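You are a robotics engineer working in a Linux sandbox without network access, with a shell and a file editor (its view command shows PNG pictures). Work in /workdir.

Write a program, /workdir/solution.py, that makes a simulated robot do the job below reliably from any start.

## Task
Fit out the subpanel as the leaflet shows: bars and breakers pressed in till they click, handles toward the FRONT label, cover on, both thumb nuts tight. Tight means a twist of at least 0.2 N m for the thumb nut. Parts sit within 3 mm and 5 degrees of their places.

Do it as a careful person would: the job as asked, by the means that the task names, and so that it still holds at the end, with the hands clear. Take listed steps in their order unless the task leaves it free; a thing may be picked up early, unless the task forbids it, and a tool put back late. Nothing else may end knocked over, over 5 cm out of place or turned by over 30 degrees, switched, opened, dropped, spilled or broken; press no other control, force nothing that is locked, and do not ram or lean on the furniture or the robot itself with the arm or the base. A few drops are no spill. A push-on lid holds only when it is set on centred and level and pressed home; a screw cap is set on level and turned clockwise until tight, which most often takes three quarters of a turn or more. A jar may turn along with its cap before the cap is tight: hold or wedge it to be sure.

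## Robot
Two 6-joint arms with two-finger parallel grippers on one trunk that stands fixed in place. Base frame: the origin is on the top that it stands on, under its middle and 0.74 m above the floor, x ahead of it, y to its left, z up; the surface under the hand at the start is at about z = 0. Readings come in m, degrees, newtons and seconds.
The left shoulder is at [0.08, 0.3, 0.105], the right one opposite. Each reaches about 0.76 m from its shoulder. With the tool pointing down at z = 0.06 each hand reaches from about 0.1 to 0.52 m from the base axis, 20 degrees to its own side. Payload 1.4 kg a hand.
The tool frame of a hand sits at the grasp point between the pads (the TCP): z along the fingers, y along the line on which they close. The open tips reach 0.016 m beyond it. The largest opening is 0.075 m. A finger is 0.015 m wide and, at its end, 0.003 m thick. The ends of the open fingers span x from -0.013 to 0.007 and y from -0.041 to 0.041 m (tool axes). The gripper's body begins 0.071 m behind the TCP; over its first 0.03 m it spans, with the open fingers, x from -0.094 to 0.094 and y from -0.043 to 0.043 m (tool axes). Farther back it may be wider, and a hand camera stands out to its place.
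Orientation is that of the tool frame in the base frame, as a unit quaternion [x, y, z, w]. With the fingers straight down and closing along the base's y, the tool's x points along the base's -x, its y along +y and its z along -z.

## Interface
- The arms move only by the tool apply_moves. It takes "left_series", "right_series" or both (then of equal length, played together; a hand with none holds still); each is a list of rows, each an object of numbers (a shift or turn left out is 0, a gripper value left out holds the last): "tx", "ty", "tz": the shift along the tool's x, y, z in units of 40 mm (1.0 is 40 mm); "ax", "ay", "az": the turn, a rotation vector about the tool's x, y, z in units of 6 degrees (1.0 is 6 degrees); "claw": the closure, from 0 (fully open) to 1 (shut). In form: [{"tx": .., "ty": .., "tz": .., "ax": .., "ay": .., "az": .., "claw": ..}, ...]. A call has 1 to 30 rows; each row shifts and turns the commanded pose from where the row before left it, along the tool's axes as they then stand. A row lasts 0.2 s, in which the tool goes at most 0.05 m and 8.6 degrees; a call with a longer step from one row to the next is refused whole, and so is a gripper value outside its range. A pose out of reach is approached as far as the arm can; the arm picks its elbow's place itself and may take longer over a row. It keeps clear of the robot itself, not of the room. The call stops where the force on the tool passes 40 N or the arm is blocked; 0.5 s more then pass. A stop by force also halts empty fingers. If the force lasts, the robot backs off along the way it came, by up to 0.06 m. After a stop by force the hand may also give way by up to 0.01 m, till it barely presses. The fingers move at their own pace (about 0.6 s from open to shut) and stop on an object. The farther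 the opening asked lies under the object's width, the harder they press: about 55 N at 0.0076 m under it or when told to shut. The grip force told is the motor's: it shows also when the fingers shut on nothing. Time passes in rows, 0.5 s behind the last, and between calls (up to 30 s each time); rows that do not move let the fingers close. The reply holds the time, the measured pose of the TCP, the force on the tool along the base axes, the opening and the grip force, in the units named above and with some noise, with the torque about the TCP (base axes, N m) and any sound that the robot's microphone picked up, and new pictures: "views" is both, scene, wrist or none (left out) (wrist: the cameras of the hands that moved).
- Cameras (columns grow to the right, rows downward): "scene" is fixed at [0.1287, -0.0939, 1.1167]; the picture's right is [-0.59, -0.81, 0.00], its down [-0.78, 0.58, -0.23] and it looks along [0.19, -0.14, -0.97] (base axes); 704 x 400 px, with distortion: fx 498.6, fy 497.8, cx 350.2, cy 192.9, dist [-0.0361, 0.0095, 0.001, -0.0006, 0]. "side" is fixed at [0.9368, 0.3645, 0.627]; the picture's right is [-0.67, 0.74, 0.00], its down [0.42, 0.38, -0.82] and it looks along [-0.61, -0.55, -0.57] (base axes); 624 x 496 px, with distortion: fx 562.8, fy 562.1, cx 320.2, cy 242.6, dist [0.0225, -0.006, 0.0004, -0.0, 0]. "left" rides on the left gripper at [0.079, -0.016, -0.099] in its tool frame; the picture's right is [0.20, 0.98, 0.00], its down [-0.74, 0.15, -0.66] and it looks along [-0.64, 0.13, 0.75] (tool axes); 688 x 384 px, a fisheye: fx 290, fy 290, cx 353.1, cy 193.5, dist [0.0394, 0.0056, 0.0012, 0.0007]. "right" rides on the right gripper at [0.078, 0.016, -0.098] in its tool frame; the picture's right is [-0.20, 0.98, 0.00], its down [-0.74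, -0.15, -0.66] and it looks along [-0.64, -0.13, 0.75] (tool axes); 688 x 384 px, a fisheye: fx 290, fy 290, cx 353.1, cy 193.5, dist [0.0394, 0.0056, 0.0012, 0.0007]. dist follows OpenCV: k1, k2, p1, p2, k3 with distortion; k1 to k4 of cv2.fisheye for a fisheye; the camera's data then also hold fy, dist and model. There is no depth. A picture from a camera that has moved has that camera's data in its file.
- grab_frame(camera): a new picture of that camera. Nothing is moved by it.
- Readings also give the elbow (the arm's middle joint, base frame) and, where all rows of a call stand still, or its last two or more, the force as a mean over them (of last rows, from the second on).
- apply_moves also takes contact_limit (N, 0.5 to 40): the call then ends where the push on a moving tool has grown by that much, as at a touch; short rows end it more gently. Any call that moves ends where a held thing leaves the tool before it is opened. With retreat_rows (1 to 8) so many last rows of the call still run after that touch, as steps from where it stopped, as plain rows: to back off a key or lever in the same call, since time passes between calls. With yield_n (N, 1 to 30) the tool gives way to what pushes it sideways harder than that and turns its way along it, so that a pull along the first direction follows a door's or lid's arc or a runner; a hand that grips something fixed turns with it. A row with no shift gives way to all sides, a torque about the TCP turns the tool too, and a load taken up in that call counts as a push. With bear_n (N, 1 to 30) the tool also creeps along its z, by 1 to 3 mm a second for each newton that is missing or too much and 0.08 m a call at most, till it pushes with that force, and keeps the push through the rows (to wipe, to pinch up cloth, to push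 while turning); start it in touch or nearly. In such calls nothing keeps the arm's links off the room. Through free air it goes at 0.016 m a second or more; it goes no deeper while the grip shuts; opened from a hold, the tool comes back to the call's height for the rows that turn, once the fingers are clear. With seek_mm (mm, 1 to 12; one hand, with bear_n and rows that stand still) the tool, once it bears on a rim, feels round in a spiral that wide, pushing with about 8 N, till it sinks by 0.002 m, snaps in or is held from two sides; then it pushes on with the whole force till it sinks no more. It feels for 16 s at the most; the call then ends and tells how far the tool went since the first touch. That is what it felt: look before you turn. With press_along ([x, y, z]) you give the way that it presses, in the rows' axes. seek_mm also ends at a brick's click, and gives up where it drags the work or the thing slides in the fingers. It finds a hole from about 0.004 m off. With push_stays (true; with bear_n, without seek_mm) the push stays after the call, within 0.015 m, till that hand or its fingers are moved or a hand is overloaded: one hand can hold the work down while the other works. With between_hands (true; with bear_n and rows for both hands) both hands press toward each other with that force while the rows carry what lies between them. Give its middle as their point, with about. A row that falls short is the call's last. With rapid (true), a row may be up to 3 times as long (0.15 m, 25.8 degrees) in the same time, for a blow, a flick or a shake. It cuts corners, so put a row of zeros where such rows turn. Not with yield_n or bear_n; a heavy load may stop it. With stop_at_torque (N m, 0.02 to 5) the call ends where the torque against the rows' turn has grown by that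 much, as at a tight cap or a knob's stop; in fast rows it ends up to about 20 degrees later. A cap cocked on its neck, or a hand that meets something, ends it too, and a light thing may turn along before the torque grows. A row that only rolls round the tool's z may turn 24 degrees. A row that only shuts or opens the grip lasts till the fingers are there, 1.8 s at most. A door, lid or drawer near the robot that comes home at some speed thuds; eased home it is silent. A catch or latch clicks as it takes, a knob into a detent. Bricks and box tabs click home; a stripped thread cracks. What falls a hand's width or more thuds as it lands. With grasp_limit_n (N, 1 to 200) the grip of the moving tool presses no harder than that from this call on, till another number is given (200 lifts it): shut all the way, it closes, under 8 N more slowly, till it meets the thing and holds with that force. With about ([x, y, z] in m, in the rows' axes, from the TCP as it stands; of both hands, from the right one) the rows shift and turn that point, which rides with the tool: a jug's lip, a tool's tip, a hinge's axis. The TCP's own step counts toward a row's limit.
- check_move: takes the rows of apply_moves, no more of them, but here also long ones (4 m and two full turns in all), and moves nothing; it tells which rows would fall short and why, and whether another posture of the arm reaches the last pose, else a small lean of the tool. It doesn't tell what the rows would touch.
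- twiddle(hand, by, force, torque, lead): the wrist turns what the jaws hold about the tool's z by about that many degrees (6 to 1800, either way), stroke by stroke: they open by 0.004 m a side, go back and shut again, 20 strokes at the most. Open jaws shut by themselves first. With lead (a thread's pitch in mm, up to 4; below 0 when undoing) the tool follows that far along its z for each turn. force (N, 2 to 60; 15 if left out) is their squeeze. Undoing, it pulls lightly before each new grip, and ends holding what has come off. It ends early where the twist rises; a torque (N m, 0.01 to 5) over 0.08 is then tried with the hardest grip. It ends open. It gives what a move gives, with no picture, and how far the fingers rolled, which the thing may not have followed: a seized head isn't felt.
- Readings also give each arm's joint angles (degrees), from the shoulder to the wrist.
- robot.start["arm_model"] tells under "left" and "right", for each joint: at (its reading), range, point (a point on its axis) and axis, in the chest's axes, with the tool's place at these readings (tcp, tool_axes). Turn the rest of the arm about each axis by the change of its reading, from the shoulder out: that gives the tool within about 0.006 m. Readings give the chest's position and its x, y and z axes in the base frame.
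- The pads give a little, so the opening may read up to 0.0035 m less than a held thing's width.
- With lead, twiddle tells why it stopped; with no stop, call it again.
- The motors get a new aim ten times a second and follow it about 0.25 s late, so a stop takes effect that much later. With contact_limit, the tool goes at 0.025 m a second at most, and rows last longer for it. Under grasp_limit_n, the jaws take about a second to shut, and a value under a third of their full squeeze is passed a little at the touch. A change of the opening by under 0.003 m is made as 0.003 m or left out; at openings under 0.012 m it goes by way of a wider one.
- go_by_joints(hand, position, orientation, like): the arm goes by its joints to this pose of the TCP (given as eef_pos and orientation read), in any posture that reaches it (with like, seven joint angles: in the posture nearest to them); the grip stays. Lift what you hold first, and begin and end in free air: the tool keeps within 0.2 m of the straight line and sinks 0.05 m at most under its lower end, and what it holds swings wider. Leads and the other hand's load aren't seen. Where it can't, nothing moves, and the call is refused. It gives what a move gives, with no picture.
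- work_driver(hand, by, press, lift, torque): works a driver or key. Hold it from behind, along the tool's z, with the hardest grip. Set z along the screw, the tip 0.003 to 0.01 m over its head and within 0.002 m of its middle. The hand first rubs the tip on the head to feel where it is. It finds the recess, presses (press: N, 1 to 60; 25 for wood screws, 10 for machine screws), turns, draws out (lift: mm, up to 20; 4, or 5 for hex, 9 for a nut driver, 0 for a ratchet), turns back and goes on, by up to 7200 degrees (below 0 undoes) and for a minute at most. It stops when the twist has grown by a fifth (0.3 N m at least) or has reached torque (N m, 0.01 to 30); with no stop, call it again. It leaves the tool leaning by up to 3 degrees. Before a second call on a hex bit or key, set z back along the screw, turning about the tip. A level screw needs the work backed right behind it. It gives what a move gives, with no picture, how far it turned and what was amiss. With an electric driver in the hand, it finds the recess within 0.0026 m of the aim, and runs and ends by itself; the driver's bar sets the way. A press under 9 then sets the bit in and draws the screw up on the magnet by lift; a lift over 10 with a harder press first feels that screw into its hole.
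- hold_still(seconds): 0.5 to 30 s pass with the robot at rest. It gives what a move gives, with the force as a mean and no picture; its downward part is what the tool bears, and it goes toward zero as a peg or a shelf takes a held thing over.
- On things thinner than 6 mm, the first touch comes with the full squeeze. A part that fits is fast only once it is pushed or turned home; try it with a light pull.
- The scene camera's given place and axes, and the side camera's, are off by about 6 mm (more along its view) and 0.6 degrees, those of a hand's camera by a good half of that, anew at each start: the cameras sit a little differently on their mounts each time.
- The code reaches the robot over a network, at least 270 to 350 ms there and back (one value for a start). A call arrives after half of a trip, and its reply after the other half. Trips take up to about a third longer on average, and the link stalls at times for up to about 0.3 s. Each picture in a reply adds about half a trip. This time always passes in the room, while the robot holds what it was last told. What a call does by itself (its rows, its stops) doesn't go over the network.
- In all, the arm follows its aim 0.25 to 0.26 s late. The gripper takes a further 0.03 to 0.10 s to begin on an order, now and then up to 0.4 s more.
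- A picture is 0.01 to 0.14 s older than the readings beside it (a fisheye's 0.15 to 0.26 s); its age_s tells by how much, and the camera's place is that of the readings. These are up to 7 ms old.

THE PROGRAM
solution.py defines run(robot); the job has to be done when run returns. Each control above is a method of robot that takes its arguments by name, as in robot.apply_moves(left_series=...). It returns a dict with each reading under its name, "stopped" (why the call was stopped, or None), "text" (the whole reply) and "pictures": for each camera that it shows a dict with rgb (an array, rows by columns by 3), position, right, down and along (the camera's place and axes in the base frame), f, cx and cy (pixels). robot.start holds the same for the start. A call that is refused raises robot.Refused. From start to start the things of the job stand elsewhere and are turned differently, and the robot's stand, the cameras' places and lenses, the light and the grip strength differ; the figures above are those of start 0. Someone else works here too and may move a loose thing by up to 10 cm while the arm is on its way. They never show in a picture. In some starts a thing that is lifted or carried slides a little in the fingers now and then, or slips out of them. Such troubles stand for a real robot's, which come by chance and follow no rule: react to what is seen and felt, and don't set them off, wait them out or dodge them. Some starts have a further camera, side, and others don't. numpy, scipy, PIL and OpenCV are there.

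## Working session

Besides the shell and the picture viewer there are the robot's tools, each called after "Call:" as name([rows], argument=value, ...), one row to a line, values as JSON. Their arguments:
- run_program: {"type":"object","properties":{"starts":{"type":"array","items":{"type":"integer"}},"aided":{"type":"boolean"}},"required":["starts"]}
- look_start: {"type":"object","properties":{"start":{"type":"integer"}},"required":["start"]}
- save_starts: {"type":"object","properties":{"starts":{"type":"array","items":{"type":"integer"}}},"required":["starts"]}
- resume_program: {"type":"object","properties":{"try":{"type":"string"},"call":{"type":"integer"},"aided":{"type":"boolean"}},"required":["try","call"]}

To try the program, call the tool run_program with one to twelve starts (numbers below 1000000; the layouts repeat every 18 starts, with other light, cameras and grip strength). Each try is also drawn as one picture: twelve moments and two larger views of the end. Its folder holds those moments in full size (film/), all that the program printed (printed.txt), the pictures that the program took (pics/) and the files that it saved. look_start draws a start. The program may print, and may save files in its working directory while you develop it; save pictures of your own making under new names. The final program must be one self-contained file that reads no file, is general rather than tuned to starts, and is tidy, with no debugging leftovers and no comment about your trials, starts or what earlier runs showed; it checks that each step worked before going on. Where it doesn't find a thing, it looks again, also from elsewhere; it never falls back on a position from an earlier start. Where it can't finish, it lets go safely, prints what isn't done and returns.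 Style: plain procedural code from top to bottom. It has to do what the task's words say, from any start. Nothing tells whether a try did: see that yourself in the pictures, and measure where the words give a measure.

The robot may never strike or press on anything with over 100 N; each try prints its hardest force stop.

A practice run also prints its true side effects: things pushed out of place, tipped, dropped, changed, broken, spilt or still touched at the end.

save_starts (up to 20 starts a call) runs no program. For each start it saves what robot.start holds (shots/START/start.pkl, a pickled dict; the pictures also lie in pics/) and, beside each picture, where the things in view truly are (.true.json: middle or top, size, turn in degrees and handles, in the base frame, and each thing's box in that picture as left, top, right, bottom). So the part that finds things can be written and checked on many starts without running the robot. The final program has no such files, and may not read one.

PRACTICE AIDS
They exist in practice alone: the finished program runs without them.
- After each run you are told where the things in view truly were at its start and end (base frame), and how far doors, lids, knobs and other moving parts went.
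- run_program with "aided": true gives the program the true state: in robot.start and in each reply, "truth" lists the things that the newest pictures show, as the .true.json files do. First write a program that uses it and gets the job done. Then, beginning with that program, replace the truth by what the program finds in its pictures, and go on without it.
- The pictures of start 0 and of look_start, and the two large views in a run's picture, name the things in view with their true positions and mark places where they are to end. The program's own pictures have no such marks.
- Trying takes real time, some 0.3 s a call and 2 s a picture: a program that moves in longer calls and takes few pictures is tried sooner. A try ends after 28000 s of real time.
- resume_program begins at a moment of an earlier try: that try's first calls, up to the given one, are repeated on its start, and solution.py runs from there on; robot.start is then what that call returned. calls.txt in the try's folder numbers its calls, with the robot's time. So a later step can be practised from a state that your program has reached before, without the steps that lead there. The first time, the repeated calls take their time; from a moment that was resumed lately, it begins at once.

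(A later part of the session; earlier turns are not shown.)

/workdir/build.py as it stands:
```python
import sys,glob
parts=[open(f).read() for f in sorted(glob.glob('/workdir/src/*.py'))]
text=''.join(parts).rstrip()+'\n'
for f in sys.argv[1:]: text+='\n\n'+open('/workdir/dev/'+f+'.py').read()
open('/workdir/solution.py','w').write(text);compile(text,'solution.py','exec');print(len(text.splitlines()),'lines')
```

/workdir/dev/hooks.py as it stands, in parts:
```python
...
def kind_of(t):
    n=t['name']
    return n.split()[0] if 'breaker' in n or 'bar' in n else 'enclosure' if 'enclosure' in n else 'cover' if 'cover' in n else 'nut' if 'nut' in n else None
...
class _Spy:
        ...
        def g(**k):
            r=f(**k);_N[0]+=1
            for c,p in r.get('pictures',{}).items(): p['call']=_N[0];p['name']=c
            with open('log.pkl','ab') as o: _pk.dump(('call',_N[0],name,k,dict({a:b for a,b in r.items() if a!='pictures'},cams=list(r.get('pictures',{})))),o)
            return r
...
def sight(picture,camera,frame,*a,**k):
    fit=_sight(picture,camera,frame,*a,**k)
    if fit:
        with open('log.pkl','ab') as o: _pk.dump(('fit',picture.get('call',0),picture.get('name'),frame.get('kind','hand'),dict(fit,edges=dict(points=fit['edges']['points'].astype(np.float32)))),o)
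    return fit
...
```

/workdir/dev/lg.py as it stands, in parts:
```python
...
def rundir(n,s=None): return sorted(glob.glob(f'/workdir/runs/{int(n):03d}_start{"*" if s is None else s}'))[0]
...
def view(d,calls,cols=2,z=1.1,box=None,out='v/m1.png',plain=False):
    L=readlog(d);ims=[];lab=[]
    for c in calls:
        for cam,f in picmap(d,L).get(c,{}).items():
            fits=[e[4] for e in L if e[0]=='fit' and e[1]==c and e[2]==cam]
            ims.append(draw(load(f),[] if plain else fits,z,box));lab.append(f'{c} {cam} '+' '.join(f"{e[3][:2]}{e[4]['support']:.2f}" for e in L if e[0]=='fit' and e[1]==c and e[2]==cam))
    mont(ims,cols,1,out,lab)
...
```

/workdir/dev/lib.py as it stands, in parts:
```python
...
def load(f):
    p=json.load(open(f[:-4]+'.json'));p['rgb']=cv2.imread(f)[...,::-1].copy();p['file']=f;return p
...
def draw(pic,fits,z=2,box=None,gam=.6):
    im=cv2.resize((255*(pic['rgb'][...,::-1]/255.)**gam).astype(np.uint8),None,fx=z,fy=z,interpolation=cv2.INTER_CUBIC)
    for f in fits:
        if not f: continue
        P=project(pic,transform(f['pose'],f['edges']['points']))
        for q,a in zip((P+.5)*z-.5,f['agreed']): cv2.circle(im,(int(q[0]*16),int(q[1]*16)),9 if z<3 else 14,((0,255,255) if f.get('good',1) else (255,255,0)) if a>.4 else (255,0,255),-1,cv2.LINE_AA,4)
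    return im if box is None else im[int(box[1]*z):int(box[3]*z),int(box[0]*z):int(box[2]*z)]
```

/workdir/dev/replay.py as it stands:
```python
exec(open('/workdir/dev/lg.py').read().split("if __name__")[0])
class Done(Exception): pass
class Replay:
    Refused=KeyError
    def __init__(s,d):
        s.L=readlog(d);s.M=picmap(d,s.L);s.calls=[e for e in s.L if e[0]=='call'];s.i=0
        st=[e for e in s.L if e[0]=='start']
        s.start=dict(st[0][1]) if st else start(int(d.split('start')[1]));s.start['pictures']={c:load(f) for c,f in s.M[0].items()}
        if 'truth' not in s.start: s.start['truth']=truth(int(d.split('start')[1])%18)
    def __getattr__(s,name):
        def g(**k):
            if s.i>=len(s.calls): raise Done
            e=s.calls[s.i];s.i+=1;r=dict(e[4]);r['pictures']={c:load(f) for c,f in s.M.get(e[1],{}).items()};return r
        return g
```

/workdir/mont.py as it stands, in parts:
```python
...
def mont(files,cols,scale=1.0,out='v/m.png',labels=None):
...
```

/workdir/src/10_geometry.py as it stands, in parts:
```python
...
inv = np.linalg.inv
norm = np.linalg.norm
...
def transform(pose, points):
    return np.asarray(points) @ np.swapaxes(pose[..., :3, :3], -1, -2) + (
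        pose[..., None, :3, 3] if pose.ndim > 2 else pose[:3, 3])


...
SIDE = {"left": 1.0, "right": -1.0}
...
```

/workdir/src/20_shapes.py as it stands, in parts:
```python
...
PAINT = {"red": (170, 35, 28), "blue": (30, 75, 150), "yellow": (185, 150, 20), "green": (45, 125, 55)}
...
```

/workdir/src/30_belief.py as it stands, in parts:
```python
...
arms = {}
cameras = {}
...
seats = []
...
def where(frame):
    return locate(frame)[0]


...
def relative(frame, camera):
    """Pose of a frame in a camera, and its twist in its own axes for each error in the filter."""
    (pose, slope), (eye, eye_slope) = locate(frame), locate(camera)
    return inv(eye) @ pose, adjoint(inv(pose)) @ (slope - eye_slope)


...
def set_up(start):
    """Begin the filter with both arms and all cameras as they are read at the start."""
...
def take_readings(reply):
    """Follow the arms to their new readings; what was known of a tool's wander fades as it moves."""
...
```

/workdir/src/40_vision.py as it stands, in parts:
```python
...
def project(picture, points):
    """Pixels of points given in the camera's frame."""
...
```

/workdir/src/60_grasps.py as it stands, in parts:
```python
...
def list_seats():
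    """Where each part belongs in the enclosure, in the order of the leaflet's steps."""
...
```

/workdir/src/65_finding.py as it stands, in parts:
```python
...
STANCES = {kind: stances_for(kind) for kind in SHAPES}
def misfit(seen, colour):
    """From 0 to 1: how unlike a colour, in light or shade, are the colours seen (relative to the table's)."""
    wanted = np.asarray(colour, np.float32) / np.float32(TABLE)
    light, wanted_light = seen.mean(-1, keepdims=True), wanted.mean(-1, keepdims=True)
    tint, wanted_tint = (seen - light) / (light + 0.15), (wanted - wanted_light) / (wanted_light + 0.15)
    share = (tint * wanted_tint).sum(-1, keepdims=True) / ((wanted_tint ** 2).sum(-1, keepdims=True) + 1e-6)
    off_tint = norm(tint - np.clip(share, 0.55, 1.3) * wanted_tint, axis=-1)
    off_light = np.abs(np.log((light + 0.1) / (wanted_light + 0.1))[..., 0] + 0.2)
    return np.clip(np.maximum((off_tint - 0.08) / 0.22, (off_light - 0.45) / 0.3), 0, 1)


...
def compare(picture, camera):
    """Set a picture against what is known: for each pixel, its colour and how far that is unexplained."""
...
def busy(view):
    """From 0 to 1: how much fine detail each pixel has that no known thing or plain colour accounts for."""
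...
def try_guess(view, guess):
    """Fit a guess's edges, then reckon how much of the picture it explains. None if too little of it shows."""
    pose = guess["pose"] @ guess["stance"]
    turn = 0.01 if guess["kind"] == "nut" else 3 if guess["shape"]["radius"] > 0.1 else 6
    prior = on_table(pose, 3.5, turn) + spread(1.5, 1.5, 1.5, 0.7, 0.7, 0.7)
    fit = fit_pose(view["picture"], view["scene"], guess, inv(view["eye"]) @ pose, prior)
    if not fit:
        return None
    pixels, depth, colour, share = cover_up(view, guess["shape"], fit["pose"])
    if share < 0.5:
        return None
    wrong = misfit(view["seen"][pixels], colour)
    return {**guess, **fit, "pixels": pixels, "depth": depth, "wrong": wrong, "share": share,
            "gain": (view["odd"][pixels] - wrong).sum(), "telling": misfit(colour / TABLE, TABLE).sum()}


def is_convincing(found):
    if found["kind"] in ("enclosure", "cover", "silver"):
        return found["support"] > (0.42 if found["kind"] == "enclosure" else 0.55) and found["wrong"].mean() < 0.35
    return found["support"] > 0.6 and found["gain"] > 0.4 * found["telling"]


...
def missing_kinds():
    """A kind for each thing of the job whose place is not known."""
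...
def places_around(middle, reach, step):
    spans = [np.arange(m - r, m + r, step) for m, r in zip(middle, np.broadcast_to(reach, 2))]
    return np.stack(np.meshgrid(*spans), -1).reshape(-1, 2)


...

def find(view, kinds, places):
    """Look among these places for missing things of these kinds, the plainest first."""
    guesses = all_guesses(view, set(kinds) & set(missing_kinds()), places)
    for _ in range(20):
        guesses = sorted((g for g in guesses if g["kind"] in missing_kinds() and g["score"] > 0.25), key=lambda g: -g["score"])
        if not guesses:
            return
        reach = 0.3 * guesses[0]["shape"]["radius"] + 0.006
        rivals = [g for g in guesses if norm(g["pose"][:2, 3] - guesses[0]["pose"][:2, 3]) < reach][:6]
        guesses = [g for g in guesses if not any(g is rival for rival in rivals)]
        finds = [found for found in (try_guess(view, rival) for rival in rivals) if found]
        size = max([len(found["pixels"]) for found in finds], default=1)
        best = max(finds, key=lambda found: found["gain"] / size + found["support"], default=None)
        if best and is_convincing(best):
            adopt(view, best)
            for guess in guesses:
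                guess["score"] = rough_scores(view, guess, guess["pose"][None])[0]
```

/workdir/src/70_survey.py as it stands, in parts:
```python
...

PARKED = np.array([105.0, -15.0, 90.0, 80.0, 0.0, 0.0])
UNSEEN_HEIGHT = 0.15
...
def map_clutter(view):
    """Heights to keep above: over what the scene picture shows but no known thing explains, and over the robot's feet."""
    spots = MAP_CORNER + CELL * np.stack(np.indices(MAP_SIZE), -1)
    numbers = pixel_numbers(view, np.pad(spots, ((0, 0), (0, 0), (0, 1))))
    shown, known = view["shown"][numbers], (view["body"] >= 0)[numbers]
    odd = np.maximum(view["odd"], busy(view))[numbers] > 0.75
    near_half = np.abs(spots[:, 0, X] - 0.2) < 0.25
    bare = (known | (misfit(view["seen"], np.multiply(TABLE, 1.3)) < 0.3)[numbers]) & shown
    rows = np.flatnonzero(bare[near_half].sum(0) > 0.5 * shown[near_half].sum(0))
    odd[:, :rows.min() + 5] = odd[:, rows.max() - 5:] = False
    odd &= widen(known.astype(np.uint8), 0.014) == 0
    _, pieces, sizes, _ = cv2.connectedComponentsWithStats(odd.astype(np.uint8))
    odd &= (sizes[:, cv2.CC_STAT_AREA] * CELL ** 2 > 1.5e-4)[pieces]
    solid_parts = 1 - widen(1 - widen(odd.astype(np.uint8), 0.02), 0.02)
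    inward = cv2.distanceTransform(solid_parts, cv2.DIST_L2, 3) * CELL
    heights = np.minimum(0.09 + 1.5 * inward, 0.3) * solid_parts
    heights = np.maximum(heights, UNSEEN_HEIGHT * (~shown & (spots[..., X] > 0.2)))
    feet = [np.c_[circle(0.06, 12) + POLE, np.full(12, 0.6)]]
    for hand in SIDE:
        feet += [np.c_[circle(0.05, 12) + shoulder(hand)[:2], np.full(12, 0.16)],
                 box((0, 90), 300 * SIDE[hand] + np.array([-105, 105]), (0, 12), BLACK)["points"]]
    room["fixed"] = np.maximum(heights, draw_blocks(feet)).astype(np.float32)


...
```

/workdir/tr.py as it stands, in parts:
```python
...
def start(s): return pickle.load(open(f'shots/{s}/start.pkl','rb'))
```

View /workdir/v/m1.png

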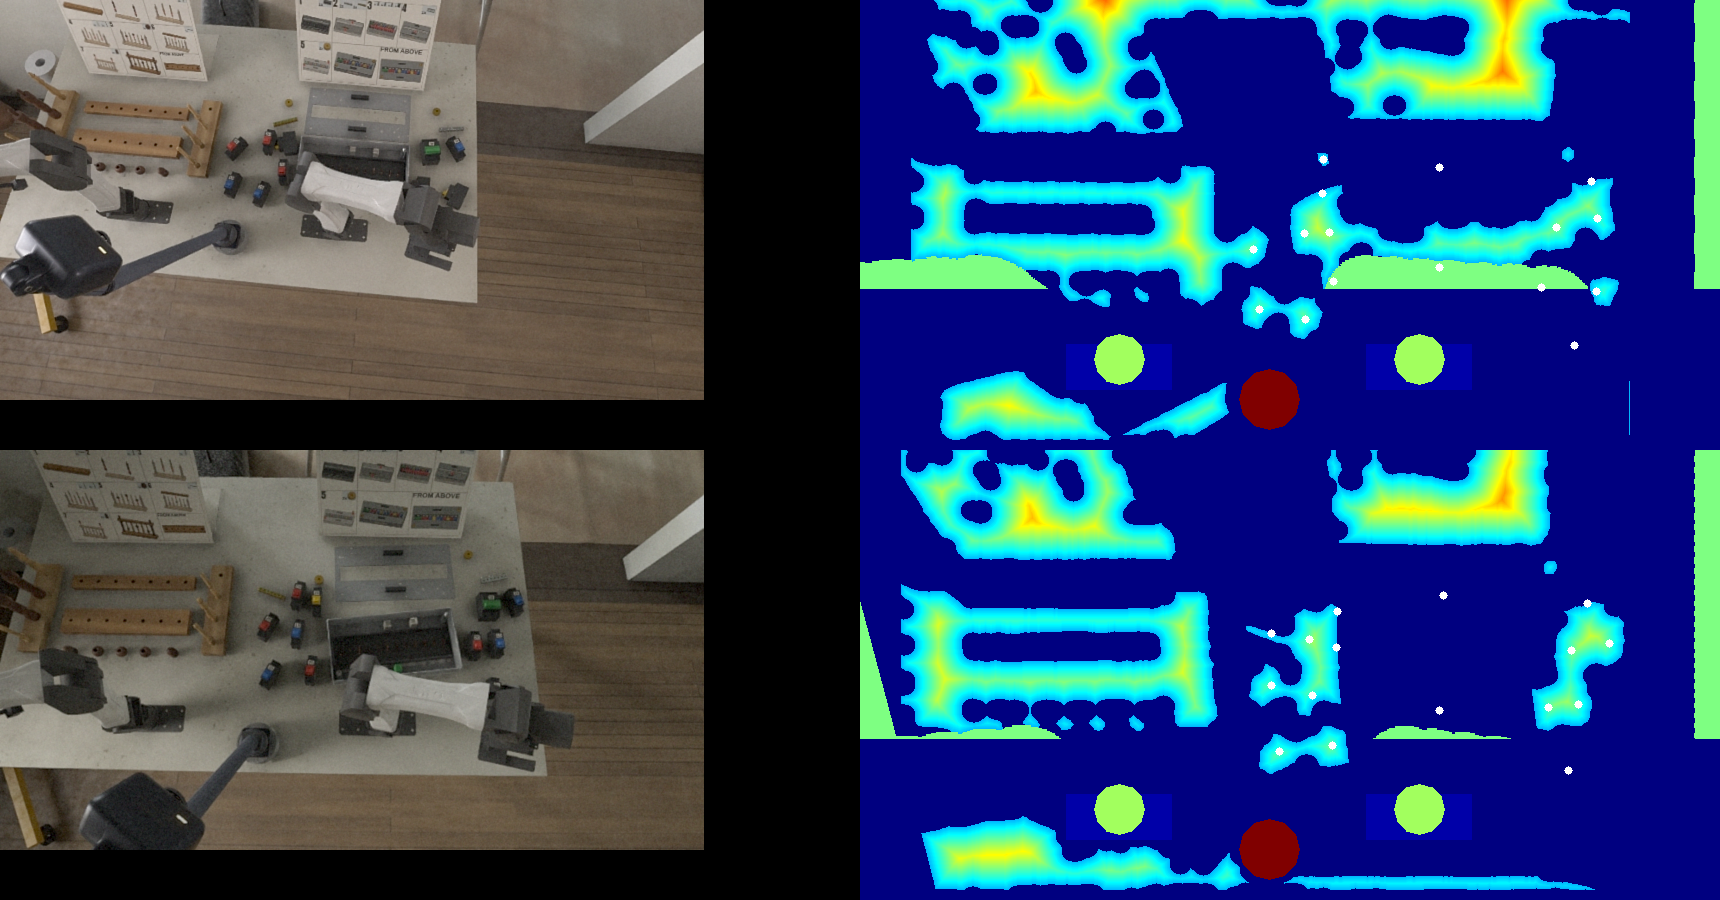

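```bash
cd /workdir; python - <<'E'
s=open('src/70_survey.py').read()
s=s.replace("[105.0, -15.0, 90.0, 80.0, 0.0, 0.0]","[130.0, 10.0, 78.0, 65.0, 0.0, 0.0]").replace("(spots[..., X] > 0.2)))","(spots[..., X] > 0.25)))")
s=s.replace('odd = np.maximum(view["odd"], busy(view))[numbers] > 0.75','odd = (np.maximum(view["odd"], busy(view))[numbers] > 0.75) & (spots[..., X] > 0.07)')
s=s.replace("np.uint8), 0.02), 0.02)","np.uint8), 0.026), 0.026)")
open('src/70_survey.py','w').write(s)
E
cat > exp/sv2.py <<'E'
exec(open('dev/replay.py').read())
_conv=is_convincing;_try=try_guess
def judge(view,f,T):
    c=transform(view['eye']@f['pose'],f['shape']['middle']);t=min(T,key=lambda t:norm(np.array(t['centre'][:2])-c[:2]));d=norm(np.array(t['centre'][:2])-c[:2])
    si=[i for i,s_ in enumerate(STANCES[f['kind']]) if s_ is f['stance']][0];L=view['eye']@f['pose']@inv(f['stance']);dy=(np.degrees(np.arctan2(L[1,0],L[0,0]))-t['yaw']+180)%360-180
    ok=kind_of(t)==f['kind'] and d<.03 and (si>0)==(t['tilt']>45) and (si==0 and (abs(dy)<10 or f['kind'] not in (*PAINT,'enclosure')) or si in(1,2) and (si==1 or f['kind'] in PAINT)) or f['kind']=='nut' and si==0 and d>.04 and c[1]<T[0]['centre'][1] and f['support']>.7
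    return ok,f"{f['kind']}{si} {c[:2]} sc {f['score']:.2f} ex {f['gain']/(f['telling']+1):.2f} wr {f['wrong'].mean():.2f} su {f['support']:.2f} sh {f['share']:.2f} n {f['count']:.0f} | {kind_of(t)} {t['tilt']} d {d*1000:.0f} dy {dy:.0f}"
def try_guess(view,g):
    f=_try(view,g)
    if f: f['view']=view;TR.append(f)
    return f
def is_convincing(f):
    a=_conv(f);ok,txt=judge(f['view'],f,T)
    if a and not ok:
        print('  BAD',CALL,txt);BAD.append((f['view']['picture'],f,txt))
        for r in TR[-6:]:
            o,t_=judge(r['view'],r,T)
            if o and r['kind']!='nut': print('      right rival',t_)
    elif ok and not a and VERB: print('  rej',CALL,txt)
    elif ok and VERB>1: print('  ok ',CALL,txt)
    elif not ok and VERB and f['support']>.52: print('  near-false',CALL,txt)
    if ok and a: SUP.append((f['kind'],f['support']))
    return a
VERB=int(os.environ.get('V',0));BAD=[];SUP=[]
for d in sys.argv[1:]:
    d=rundir(*d.split(':'));R=Replay(d);T=[t for t in R.start['truth'] if kind_of(t)];TR=[];t0=time.time();print(d[-12:])
    set_up(R.start);seats[:]=list_seats()
    for h in SIDE: sight(R.start['pictures'][h],cameras[h],arms[h])
    n={'left':0,'right':0}
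    for e in R.calls:
        r=e[4];CALL=e[1]
        if 't' in r and 'left_eef_pos' in r: take_readings(r)
        for cam,f in R.M.get(e[1],{}).items():
            pic=load(f)
            if cam=='scene':
                v=compare(pic,cameras[cam]);find(v,['enclosure'],places_around((.35,0),(.3,.65),.01));find(v,['cover'],places_around((.35,0),(.3,.65),.005));continue
            n[cam]+=1;sight(pic,cameras[cam],arms[cam]);S=[]
            for t in sorted(things,key=lambda t:-t['shape']['radius']/norm(relative(t,cameras[cam])[0][:3,3]))[:6]:
                f_=sight(pic,cameras[cam],t)
                if f_: S.append(f"{t['kind'][:2]}{f_['support']:.2f}")
            if VERB>1: print(CALL,cam,S)
            if n[cam]>2:
                tool=where(arms[cam]);aim=tool[:3,3]-tool[:3,2]*(tool[2,3]-.02)/tool[2,2]
                find(compare(pic,cameras[cam]),missing_kinds(),places_around(aim[:2],.15,.004))
    print('  missing',missing_kinds(),round(time.time()-t0))
print({k:np.round(np.quantile([s for a,s in SUP if a==k],(0,.5)),2).tolist() for k in {a for a,_ in SUP}})
if BAD:
    ims=[]
    for pic,f,txt in BAD[:10]:
        c=np.clip(project(pic,transform(f['pose'],f['shape']['middle'])),70,(600,310)).astype(int);ims.append(draw(pic,[f],2.5,(c[0]-70,c[1]-70,c[0]+70,c[1]+70)))
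    mont(ims,5,1,'v/m1.png',[b[2][:8] for b in BAD])
E
V=2 OMP_NUM_THREADS=1 python exp/sv2.py 16:12
```

```text
/016_start12
  ok  3 enclosure0 [ 0.251 -0.331] sc 0.65 ex 1.15 wr 0.10 su 0.53 sh 0.77 n 1465 | enclosure 0 d 11 dy 0
  ok  3 cover0 [ 0.481 -0.341] sc 1.22 ex 0.32 wr 0.00 su 0.93 sh 1.00 n 281 | cover 0 d 11 dy 180
6 left ['en0.44', 'co0.75']
8 left ['en0.59', 'co0.90']
10 left ['en0.54', 'co0.82']
  ok  10 red0 [ 0.178 -0.122] sc 0.65 ex 0.90 wr 0.09 su 0.82 sh 1.00 n 595 | red 0 d 12 dy 0
12 left ['en0.46', 'co0.40', 're0.22']
  ok  12 brass0 [ 0.404 -0.001] sc 0.81 ex 0.76 wr 0.21 su 0.87 sh 1.00 n 554 | brass 0 d 9 dy -180
  near-false 12 blue1 [ 0.276 -0.103] sc 0.71 ex 0.73 wr 0.20 su 0.52 sh 0.98 n 268 | blue 0 d 21 dy -0
  ok  12 blue0 [ 0.28  -0.084] sc 0.66 ex 0.90 wr 0.06 su 0.84 sh 0.98 n 594 | blue 0 d 10 dy -0
  rej 12 nut0 [ 0.448 -0.134] sc 0.72 ex 0.13 wr 0.47 su 0.83 sh 0.89 n 100 | nut 0 d 8 dy 110
15 right ['en0.60', 'co0.89']
17 right ['en0.68', 'co0.89', 're0.95', 'bl0.64', 'br0.40']
19 right ['en0.62', 'co0.90']
  ok  19 red0 [ 0.254 -0.557] sc 0.66 ex 0.77 wr 0.19 su 0.67 sh 1.00 n 471 | red 0 d 10 dy 1
  ok  19 green0 [ 0.368 -0.602] sc 0.67 ex 0.92 wr 0.05 su 0.80 sh 0.82 n 398 | green 0 d 10 dy -1
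  near-false 19 red1 [ 0.259 -0.604] sc 0.34 ex 0.86 wr 0.11 su 0.57 sh 0.71 n 139 | blue 0 d 18 dy 177
  BAD 19 red1 [ 0.125 -0.603] sc 0.60 ex 0.80 wr 0.11 su 0.64 sh 0.64 n 164 | yellow 0 d 14 dy -19
  near-false 19 yellow3 [ 0.282 -0.58 ] sc 0.44 ex 0.62 wr 0.09 su 0.55 sh 0.71 n 170 | red 0 d 29 dy 96
21 right ['co0.21', 'gr0.69']
  ok  21 nut0 [ 0.536 -0.563] sc 0.94 ex 0.96 wr 0.03 su 0.81 sh 1.00 n 176 | silver 90 d 98 dy -104
23 right ['co0.89', 'br0.60']
  ok  23 nut0 [ 0.446 -0.133] sc 0.93 ex 0.92 wr 0.05 su 0.94 sh 1.00 n 156 | nut 0 d 10 dy 110
  ok  23 red0 [ 0.391 -0.078] sc 0.60 ex 0.87 wr 0.08 su 0.91 sh 0.95 n 376 | red 0 d 10 dy 0
25 right ['en0.61', 'co0.95', 're0.24', 're0.67', 'gr0.73']
  ok  25 blue0 [ 0.261 -0.617] sc 0.66 ex 0.80 wr 0.13 su 0.85 sh 1.00 n 523 | blue 0 d 9 dy 0
  rej 25 yellow0 [ 0.128 -0.597] sc 0.38 ex 0.23 wr 0.16 su 0.82 sh 0.79 n 473 | yellow 0 d 11 dy -0
27 right ['co0.91', 're0.81', 'gr0.82', 're0.27', 'bl0.83']
  ok  27 blue0 [ 0.383 -0.679] sc 0.80 ex 0.84 wr 0.10 su 0.74 sh 0.94 n 413 | blue 0 d 9 dy 0
  ok  27 silver1 [ 0.464 -0.636] sc 0.76 ex -0.29 wr 0.05 su 0.88 sh 1.00 n 195 | silver 90 d 8 dy -0
29 right ['en0.76', 'co0.93', 'bl0.87', 're0.81', 'br0.61']
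  near-false 29 yellow3 [ 0.368 -0.135] sc 0.51 ex 0.54 wr 0.34 su 0.55 sh 1.00 n 298 | yellow 0 d 15 dy 176
  near-false 29 yellow3 [ 0.369 -0.134] sc 0.55 ex 0.54 wr 0.34 su 0.52 sh 1.00 n 300 | yellow 0 d 14 dy 175
  ok  29 yellow0 [ 0.374 -0.133] sc 0.29 ex 0.83 wr 0.09 su 0.73 sh 1.00 n 539 | yellow 0 d 9 dy -1
  near-false 29 blue3 [ 0.299 -0.041] sc 0.45 ex 0.92 wr 0.05 su 0.53 sh 0.78 n 172 | red 0 d 38 dy -104
  BAD 29 yellow2 [0.309 0.017] sc 0.49 ex 0.70 wr 0.23 su 0.61 sh 1.00 n 273 | red 0 d 22 dy -3
31 right ['en0.69', 'co0.96', 're0.83', 'bl0.76', 'ye0.79', 'ye0.38']
  ok  31 blue0 [ 0.166 -0.017] sc 0.34 ex 0.77 wr 0.13 su 0.86 sh 0.91 n 456 | blue 0 d 11 dy -0
33 right ['en0.61', 'co0.91', 'bl0.81', 're0.87', 'bl0.84', 'ye0.37']
  missing [] 54
{'blue': [0.74, 0.84], 'silver': [0.88, 0.88], 'cover': [0.93, 0.93], 'enclosure': [0.53, 0.53], 'green': [0.8, 0.8], 'brass': [0.87, 0.87], 'nut': [0.81, 0.87], 'red': [0.67, 0.82], 'yellow': [0.73, 0.73]}
```

```bash
cd /workdir; python dev/lg.py 16:12 19,25,29,31 plain=True,z=1.2
```

```text
(no output)
```

View /workdir/v/m1.png

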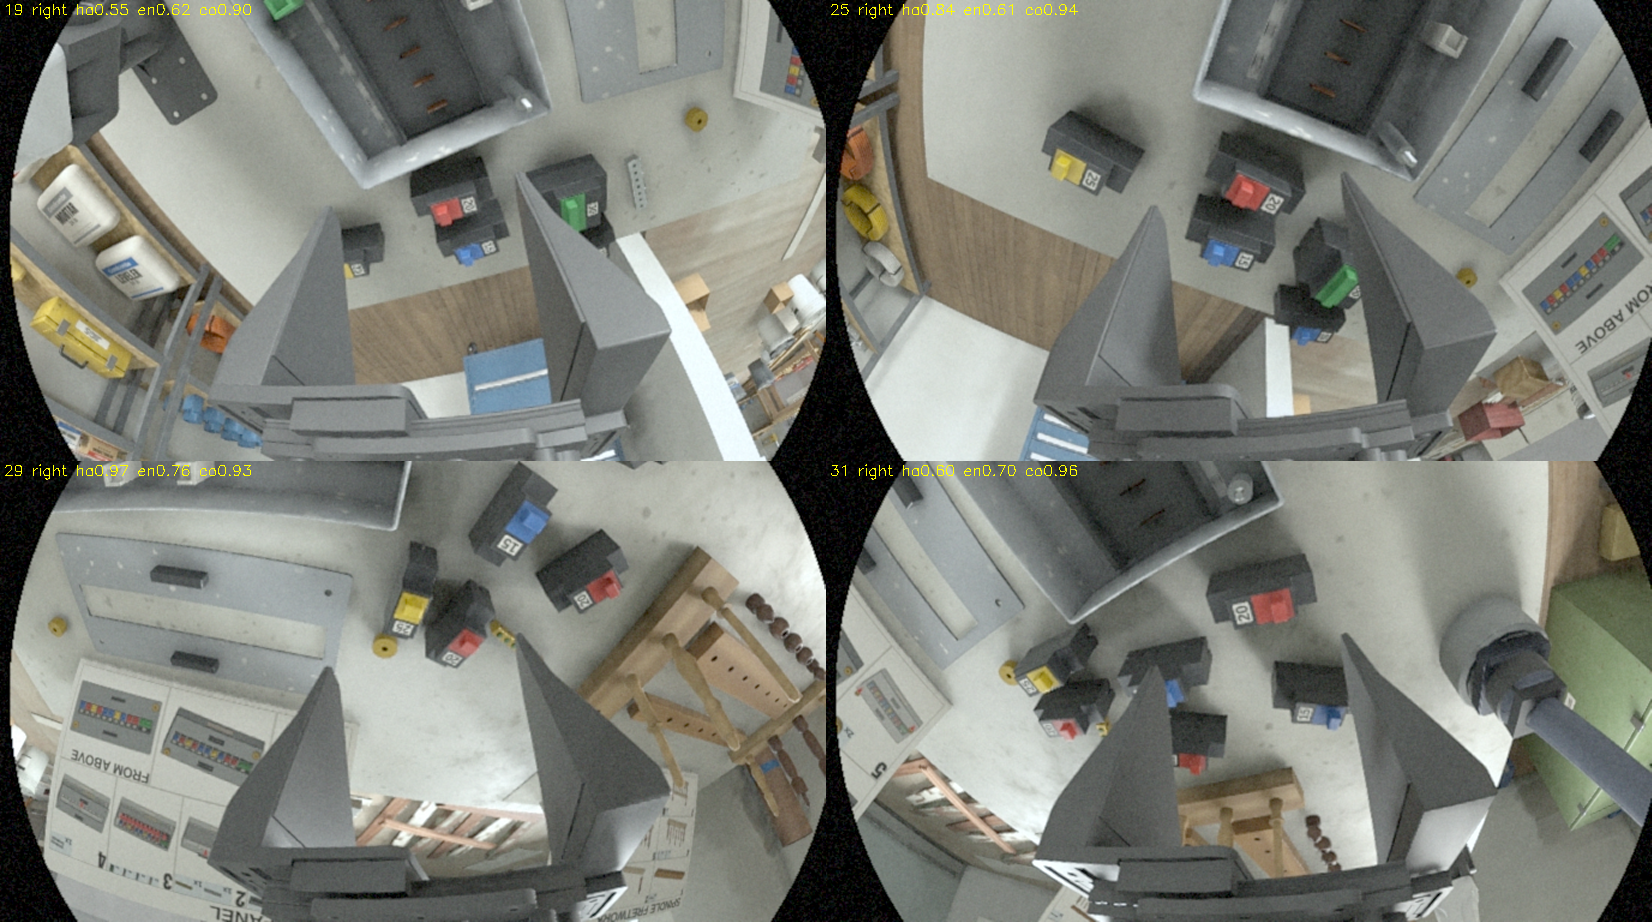

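```bash
cd /workdir; python - <<'E'
s=open('src/65_finding.py').read()
s=s.replace('''    off_light = np.abs(np.log((light + 0.1) / (wanted_light + 0.1))[..., 0] + 0.2)
    return np.clip(np.maximum((off_tint - 0.08) / 0.22, (off_light - 0.45) / 0.3), 0, 1)
''','''    lighter = np.log((light + 0.1) / (wanted_light + 0.1))
    off_light = np.maximum(-lighter - 0.65, (lighter - 0.25) * (wanted_light < 0.5))[..., 0]
    return np.clip(np.maximum((off_tint - 0.08) / 0.22, off_light / 0.3), 0, 1)
''')
s=s.replace('''key=lambda g: -g["score"])
        if not guesses:''','''key=promise, reverse=True)
        if not guesses:''')
s=s.replace('''def find(view''','''def promise(guess):
    """Parts mostly stand upright, sometimes lie on a side, and only seldom rest otherwise."""
    rank = [stance is guess["stance"] for stance in STANCES[guess["kind"]]].index(True)
    return guess["score"] + (0.3, 0, 0, -0.2, -0.2)[rank]


def find(view''').replace("reach = 0.3 * guesses[0]","reach = 0.4 * guesses[0]").replace('''found["support"] > 0.6 and''','''found["support"] > 0.66 and''').replace("if share < 0.5:","if share < 0.65:")
open('src/65_finding.py','w').write(s)
E
V=2 OMP_NUM_THREADS=1 python exp/sv2.py 16:12 | grep -v "^[0-9]"; python build.py hooks test8
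```

```text
/016_start12
  ok  3 enclosure0 [ 0.251 -0.331] sc 0.65 ex 1.16 wr 0.10 su 0.53 sh 0.77 n 1465 | enclosure 0 d 11 dy 0
  ok  3 cover0 [ 0.481 -0.341] sc 1.22 ex 0.32 wr 0.00 su 0.93 sh 1.00 n 281 | cover 0 d 11 dy 180
  ok  10 red0 [ 0.178 -0.122] sc 0.44 ex 0.90 wr 0.09 su 0.82 sh 1.00 n 592 | red 0 d 12 dy 0
  ok  12 brass0 [0.405 0.001] sc 0.80 ex 0.77 wr 0.21 su 0.84 sh 1.00 n 475 | brass 0 d 9 dy -180
  ok  12 blue0 [ 0.281 -0.081] sc 0.79 ex 0.92 wr 0.04 su 0.84 sh 0.98 n 593 | blue 0 d 9 dy -0
  rej 12 nut0 [ 0.448 -0.13 ] sc 0.70 ex 0.17 wr 0.44 su 0.85 sh 0.89 n 101 | nut 0 d 10 dy 110
  ok  12 yellow0 [ 0.375 -0.13 ] sc 0.54 ex 0.75 wr 0.20 su 0.80 sh 0.99 n 521 | yellow 0 d 9 dy -1
  ok  12 red0 [0.299 0.001] sc 0.48 ex 0.80 wr 0.09 su 0.98 sh 0.95 n 399 | red 0 d 10 dy -0
  near-false 12 yellow1 [ 0.388 -0.097] sc 0.64 ex 0.64 wr 0.21 su 0.56 sh 0.97 n 209 | red 0 d 20 dy -0
  near-false 12 yellow2 [ 0.388 -0.097] sc 0.49 ex 0.65 wr 0.21 su 0.56 sh 0.97 n 209 | red 0 d 20 dy 180
  ok  19 green0 [ 0.368 -0.602] sc 0.67 ex 0.92 wr 0.04 su 0.80 sh 0.82 n 399 | green 0 d 10 dy -1
  ok  19 red0 [ 0.254 -0.556] sc 0.66 ex 0.78 wr 0.19 su 0.68 sh 1.00 n 471 | red 0 d 10 dy 0
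  near-false 19 blue1 [ 0.259 -0.604] sc 0.42 ex 0.85 wr 0.12 su 0.61 sh 0.71 n 136 | blue 0 d 18 dy 178
  near-false 19 red2 [ 0.26  -0.608] sc 0.41 ex 0.91 wr 0.07 su 0.65 sh 0.67 n 180 | blue 0 d 15 dy -10
  near-false 19 red4 [ 0.282 -0.58 ] sc 0.59 ex 0.60 wr 0.10 su 0.57 sh 0.71 n 168 | red 0 d 28 dy -84
  ok  21 nut0 [ 0.536 -0.563] sc 0.94 ex 0.97 wr 0.03 su 0.84 sh 1.00 n 176 | silver 90 d 98 dy -104
  ok  21 silver1 [ 0.465 -0.635] sc 0.69 ex -0.24 wr 0.06 su 0.78 sh 1.00 n 281 | silver 90 d 8 dy -1
  ok  23 nut0 [ 0.447 -0.132] sc 0.93 ex 0.92 wr 0.05 su 0.95 sh 1.00 n 155 | nut 0 d 9 dy 110
  ok  23 red0 [ 0.392 -0.077] sc 0.70 ex 0.87 wr 0.07 su 0.91 sh 0.95 n 375 | red 0 d 9 dy -0
  ok  25 blue0 [ 0.261 -0.617] sc 0.54 ex 0.81 wr 0.12 su 0.85 sh 1.00 n 516 | blue 0 d 9 dy -0
  ok  25 yellow0 [ 0.127 -0.596] sc 0.49 ex 0.74 wr 0.12 su 0.85 sh 1.00 n 599 | yellow 0 d 11 dy -0
  ok  27 blue0 [ 0.382 -0.678] sc 0.52 ex 0.83 wr 0.11 su 0.74 sh 0.95 n 397 | blue 0 d 10 dy -1
  ok  31 blue0 [ 0.165 -0.016] sc 0.32 ex 0.77 wr 0.13 su 0.87 sh 0.91 n 456 | blue 0 d 11 dy 0
  missing [] 38
{'brass': [0.84, 0.84], 'yellow': [0.8, 0.83], 'blue': [0.74, 0.84], 'enclosure': [0.53, 0.53], 'nut': [0.84, 0.9], 'cover': [0.93, 0.93], 'silver': [0.78, 0.78], 'green': [0.8, 0.8], 'red': [0.68, 0.87]}
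1374 lines
```

```bash
cd /workdir; sed -n 1,200p runs/014_start0/solution.py >/dev/null; grep -n "def run" -A32 runs/014_start0/solution.py | cut -c1-260; cat runs/014_start0/printed.txt | cut -c1-220 | head -24; cut -c1-200 runs/015_start0/printed.txt | tail -32; cut -c1-200 runs/013_start0/printed.txt | tail -32
```

```text
1096:def run(robot):
1097-    robot=_Spy(robot);restore(robot,'/workdir/runs/013_start0/cp_nut_53.pkl');arm=arms['right'];E=near('enclosure',(0,0));seats=list_seats()
1098-    pic=look(robot,arm)[0];C=where(cameras['right']);d=C[:3,:3]@sight_lines(pic,np.array([(1750-963)/1.4,335/1.4]));p=C[:3,3]+d*(.01-C[2,3])/d[2];say('nut at',p)
1099-    T=shift(p[0],p[1],0);part=new_frame(None,T,on_table(T,6,.01),kind='nut',shape=SHAPES['nut']);things.append(part)
1100-    seat=seats[15]['pose']
1101-    G=max((g for g in GRASPS['nut'] if g['final']),key=lambda g:min(room_in_joints(joints_for(arm,T@g['pose']))+0,20)-abs(joints_for(arm,T@g['pose'])[5])/20);say(joints_for(arm,T@G['pose']))
1102-    t_pick(robot,arm,part,G)
1103-    seat=seat@max(spin(Z,np.arange(0,360,15)),key=lambda R:-abs(joints_for(arm,where(E)@seat@R@inv(part['pose']))[5]))
1104-    t_align(robot,arm,part,E,seat,(.045,.028,.016));checkpoint('stud')
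1105-    g=lambda h:where(E)@shift(z=h)@seat@inv(part['pose']);off=lambda:mm(inv(where(E)@seat)@where(part))
1106-    for h,F in ((.011,0),(.008,0),(.008,4),(.008,8)):
1107-        r=glide(robot,arm,g(h),.004,load=np.array([0,0,-F,0,0,0]));say('nut',off(),show(r),r['heard'])
1108-    look(robot,arm,[part,E]);say(off());checkpoint('on')
1109-    for k in range(3):
1110-        t=r['t'];r=robot.twiddle(hand='right',by=1800,force=15,torque=.3,lead=1.0);take_readings(r);say(r['t']-t,off(),show(r),extra(r),[l for l in r['text'].splitlines() if l.startswith('right ')],r['right_wrist_torque'])
1111-        if r['stopped']: break
1112-    arm['aim']=read_tool(r,'right');arm['holds']=None;reset_frame(part,E,seat,spread(1,1,5,1,1,.01))
1113-    look(robot,arm);t_release(robot,arm,part,E,.04,.03)
[1] nut at [ 0.52 -0.46  0.01]
[1] [ -13.61   55.01   48.34   79.5    -0.22 -102.95]
[5] hover 0.87 [-0.2  -0.92  2.56  0.01  0.09 -0.05]
[6] down [-0.88  2.85  4.18 -0.58 -0.18  0.  ]
[7] grip F [1.72, -0.35, 0.15] w 0.0245 g 54.6 stop None  [] [-0.65  2.6   4.41 -0.56 -0.12  0.01]
[9] in hand 0.9 [ 1.14  0.16 -4.94  0.08 -0.82 -0.02] [ 0.02 -0.51  0.34 -0.1   0.    0.06]
[13] h 0.028 [-0.91  0.25 30.14  0.17  0.04 -0.32] [-0.9  -0.15 29.88  0.    0.14 -0.3 ] [np.float64(0.78), np.float64(0.18)] None
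[15] h 0.016 [-0.71 -0.22 16.39  0.01  0.12 -0.16] [-0.79 -0.19 16.15 -0.16  0.1  -0.14] [np.float64(0.85), np.float64(0.11)] None
[15] checkpoint stud
[16] nut [-0.11 -0.14 11.09 -0.02 -0.01  0.2 ] F [1.5, -0.2, -0.2] w 0.0245 g 54.9 stop None  [] 
[17] nut [-0.15 -0.68  6.81 -0.05 -0.    0.19] F [-2.0, 1.0, 0.1] w 0.0245 g 54.5 stop None  [] 
[18] nut [ 0.21 -0.11  6.59 -0.07  0.04  0.17] F [-2.6, 0.5, 2.9] w 0.0245 g 54.9 stop None  [] 
[19] nut [ 0.39  0.05  6.5  -0.02 -0.04  0.17] F [-1.1, 0.4, 4.5] w 0.0245 g 55.2 stop None  [] 
[20] [-0.01 -0.59  6.65 -0.   -0.19  0.15]
[20] checkpoint on
[21] 64.0 [ -1.29  -0.65   2.71   1.65  -2.04 -84.79] F [0.74, -0.16, 0.52] w 0.075 g 0.0 stop None  [] ['fingers rolled: 183.0', 'strokes: 4'] [] [-0.03, 0.02, 0.0]
[22] 64.99999999999997 [  0.47   2.18   2.81   2.45  -0.44 -93.85] F [0.98, -0.3, 0.54] w 0.0747 g 0.0 stop None  [] ['fingers rolled: 191.0', 'strokes: 3'] [] [0.0, -0.02, -0.02]
[23] 64.20000000000005 [  1.31  -0.85   1.96   1.71  -0.9  -91.77] F [1.11, -0.25, 0.39] w 0.075 g 0.1 stop None  [] ['fingers rolled: 360.0', 'strokes: 3'] [] [0.0, -0.07, -0.01]
[27] released [149.15  63.07  61.22  -0.34  -1.75 -14.3 ] [np.float64(0.79), np.float64(0.5)] None
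[0] 74.98098280302594 -175.0 0.0615617240549642
[1] first 0.06 F [0.4, 1.0, 3.9] w 0.0245 g 54.9 stop None  [] []
[6] 0 [151.28  63.44  63.09  -0.07   0.89   0.  ] 0.87 [0.21 0.7  2.78] (0.0254, 10.0) 10.5 78.4 0.1 [0.03, -0.03, 0.03] None []
[11] 1 [151.42  63.26  62.79  -0.23   1.17   0.  ] 0.87 [ 0.5   1.02 -1.02] (0.0254, 11.1) 9.7 77.9 0.17 [0.0, 0.06, 0.05] None []
[16] 2 [151.48  63.2   62.42  -0.39   1.4    0.  ] 0.88 [ 1.11  0.19 -2.02] (0.0248, 14.7) 10.3 78.6 0.13 [0.04, 0.17, 0.05] None []
[21] 3 [151.56  63.2   62.15  -0.35   1.52   0.  ] 0.87 [-0.15  0.54 -0.78] (0.0254, 8.6) 10.1 78.4 0.1 [0.03, 0.06, 0.06] None []
[26] 4 [151.63  63.17  61.7   -0.24   1.61   0.  ] 0.9 [ 1.53  0.32 -1.53] (0.0254, 10.4) 10.9 77.9 0.17 [-0.01, 0.0, 0.02] None []
[31] 5 [151.72  63.1   61.26  -0.27   1.67   0.  ] 0.86 [ 0.99  1.76 -0.91] (0.0254, 7.6) 11.3 77.7 0.2 [-0.01, -0.07, 0.05] None []
[36] 6 [151.8   62.98  60.87  -0.27   1.77   0.  ] 0.89 [ 2.37  0.84 -2.29] (0.0251, 15.6) 9.7 78.1 0.11 [0.01, -0.03, 0.05] None []
[41] 7 [151.77  62.99  60.34  -0.22   1.88  -0.  ] 0.88 [ 1.05  0.89 -1.2 ] (0.0248, 15.2) 10.5 78.2 0.13 [0.0, 0.13, 0.03] None []
[46] 8 [151.77  62.95  59.79  -0.22   1.9   -0.  ] 0.88 [-0.3  -1.08 -2.25] (0.0251, 12.3) 7.3 78.1 0.13 [0.09, -0.08, 0.0] None []
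[51] 9 [151.87  62.9   59.35  -0.27   1.96   0.  ] 0.91 [ 1.66  1.14 -1.3 ] (0.0254, 8.2) 7.3 78.0 0.13 [-0.03, 0.05, 0.06] None []
[56] 10 [151.83  62.76  58.8   -0.27   2.03  -0.  ] 0.86 [-0.14  1.12 -0.48] (0.0251, 13.9) 8.9 78.0 0.11 [-0.03, -0.04, 0.02] None []
[61] 11 [151.86  62.64  58.26  -0.28   2.06  -0.  ] 0.83 [ 1.27  0.2  -1.1 ] (0.0248, 15.9) 1.9 -74.3 -0.09 [0.03, 0.07, -0.07] stopped in row 5 (right hand): the torque grew by the amount asked; the 
[61] checkpoint snug
[63] 0.1 -74.2 0.08 [0.03, 0.07, 0.07] 30.7 []
[64] 0.1 -74.21 0.1 [0.02, 0.05, 0.01] 31.0 []
[65] 0.2 -74.15 0.19 [0.05, 0.1, 0.06] 31.3 []
[66] 0.2 -74.14 0.2 [0.01, 0.08, 0.09] 30.9 []
[67] 0.3 -73.91 0.26 [0.1, 0.22, 0.14] 31.7 []
[68] 0.3 -73.81 0.28 [0.1, 0.19, 0.11] 31.3 []
[69] 0.3 -73.48 0.24 [0.12, 0.18, 0.18] 31.0 []
[70] 0.3 -73.35 0.28 [0.04, 0.18, 0.13] 31.3 []
[71] 0.4 -72.53 0.26 [0.07, 0.15, 0.2] 31.5 []
[72] 0.4 -72.02 0.31 [0.16, 0.21, 0.18] 30.9 []
[73] 0.4 -71.49 0.31 [-0.05, -0.02, 0.22] 30.4 []
[74] 0 -71.52 0.0 [0.12, 0.14, -0.02] 31.4 []
[77] [151.6   61.98  58.16  -0.16   2.07  -0.  ]
[10] hover 0.63 [-2.28  0.49 -0.54 -0.12 -0.09 -0.26]
[11] down [-1.26 -0.66  1.65 -0.04  0.01  0.19]
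[12] grip F [-1.0, 0.12, 0.77] w 0.009 g 55.2 stop None  [] [-0.78 -1.26  2.15  0.21  0.12  0.33]
[14] in hand 0.67 [ 0.42 -0.32 -1.41 -0.45 -1.3   0.23] [-0.03 -0.56  0.31 -0.22  0.    0.18]
[18] h 0.02 [-1.77  7.95 23.02  0.7  -0.09 -0.26] [-1.92  7.78 22.74  0.97 -0.07 -0.23] [np.float64(0.58), np.float64(0.51)] ([0.359, -0.232, 0.067], -91.0, 16, [0.054, 0.08])
[20] h 0.009 [-0.65  3.06  8.08  0.14 -0.11 -0.07] [-0.44  2.62  8.11  0.23 -0.15 -0.2 ] [np.float64(0.52), np.float64(0.5)] ([0.358, -0.232, 0.052], -91.0, 15, [0.038, 0.065])
[20] checkpoint bar
[21] touch [-2.96  0.51 -0.07] [14.59  5.74 -0.73] [-0.4, 0.0, 3.0]  None ([0.356, -0.231, 0.043], -91.0, 14, [0.03, 0.056])
[22] side [-3.03 -1.04 -0.61] [14.64  5.77 -0.72] [4.1, -0.1, 3.6]  None ([0.356, -0.231, 0.043], -91.0, 15, [0.03, 0.056])
[23] end [ 2.39 -0.97 -0.18] [14.66  4.96 -0.87] [1.8, 2.8, -1.0]  None ([0.356, -0.235, 0.043], -91.0, 14, [0.03, 0.056])
[24] pitch [ 3.06 -1.52  0.64] [14.47 -0.31 -0.69] [1.5, -0.4, 1.8]  None ([0.356, -0.235, 0.041], -92.0, 13, [0.031, 0.05])
[25] roll [ 2.3  -2.22 -0.08] [-0.18 -1.27  0.43] [-1.8, 1.8, 1.8] heard: snap None ([0.357, -0.234, 0.038], -91.0, 0, [0.03, 0.045])
[26] press [ 2.44 -0.34 -0.03] [-0.05 -1.3   0.3 ] [-4.6, 0.8, 8.5]  None ([0.357, -0.234, 0.038], -91.0, 0, [0.03, 0.045])
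[27] press [ 2.7  -0.32 -0.59] [ 0.14 -1.31  0.28] [-2.0, 1.3, 19.8]  None ([0.357, -0.234, 0.038], -91.0, 0, [0.03, 0.045])
[28] press [ 3.13 -3.12 -4.86] [-0.85 -1.45  0.37] [-3.6, 0.2, 26.5]  None ([0.357, -0.234, 0.038], -91.0, 0, [0.03, 0.045])
[29] unload [ 1.05 -0.25  0.08] [ 0.17 -0.77  0.31] [-1.9, 1.5, -3.1]  None ([0.357, -0.234, 0.038], -91.0, 0, [0.03, 0.045])
[32] released [29.01 60.6  32.21 -4.58  0.94  0.26] [np.float64(0.84), np.float64(0.46)] ([0.357, -0.234, 0.038], -91.0, 0, [0.03, 0.045])
[36] hover 0.86 [ 0.27 -2.21 -0.13  0.11  0.26 -0.14]
[37] down [ 0.43 -1.23  1.23  0.08  0.26 -0.07]
[38] grip F [-0.58, -0.31, 1.76] w 0.0118 g 55.4 stop None  [] [ 0.64 -0.22  1.56 -0.12  0.29 -0.13]
[40] in hand 0.56 [-0.58 -0.23 -1.8   0.55  0.07  0.26] [ 0.08 -1.62 -0.35 -1.15 -0.04 -0.03]
[44] h 0.035 [ 1.45 -3.47 32.9  -0.57 -0.54 -0.1 ] [ 1.33 -3.26 32.31 -0.58 -0.63  0.09] [np.float64(0.81), np.float64(0.65)] ([0.293, -0.203, 0.094], -91.0, 1, [0.081, 0.106])
[46] h 0.02 [-0.03  0.14 21.54 -0.05 -0.42  0.22] [ 0.52  0.62 21.07 -0.07 -0.47  0.18] [np.float64(0.79), np.float64(0.65)] ([0.297, -0.202, 0.083], -91.0, 1, [0.071, 0.095])
[46] checkpoint cover
[47] cover [ 0.16  0.81  9.94  0.13 -0.04 -0.03] F [1.1, -0.1, -2.8] w 0.0118 g 54.8 stop None  []  ([0.296, -0.202, 0.072], -91.0, 1, [0.06, 0.083])
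[48] cover [-0.11  0.59  0.87  0.23  0.35 -0.19] F [0.4, 1.1, 0.8] w 0.0118 g 54.5 stop None  []  ([0.296, -0.202, 0.062], -92.0, 0, [0.052, 0.072])
[49] cover [ 0.52  0.78  0.21  0.08  0.09 -0.21] F [-1.1, -1.6, 3.0] w 0.0118 g 54.9 stop None  []  ([0.296, -0.202, 0.062], -92.0, 0, [0.052, 0.071])
[50] cover [-0.37  0.37  0.25  0.07  0.22 -0.08] F [1.6, -1.6, -2.1] w 0.0118 g 54.7 stop None  []  ([0.296, -0.202, 0.062], -92.0, 0, [0.052, 0.071])
[53] released [-0.38  1.99 51.48  0.44 -0.52 -0.16] [np.float64(0.66), np.float64(0.41)] ([0.297, -0.202, 0.062], -91.0, 0, [0.052, 0.071])
[53] checkpoint nut
```

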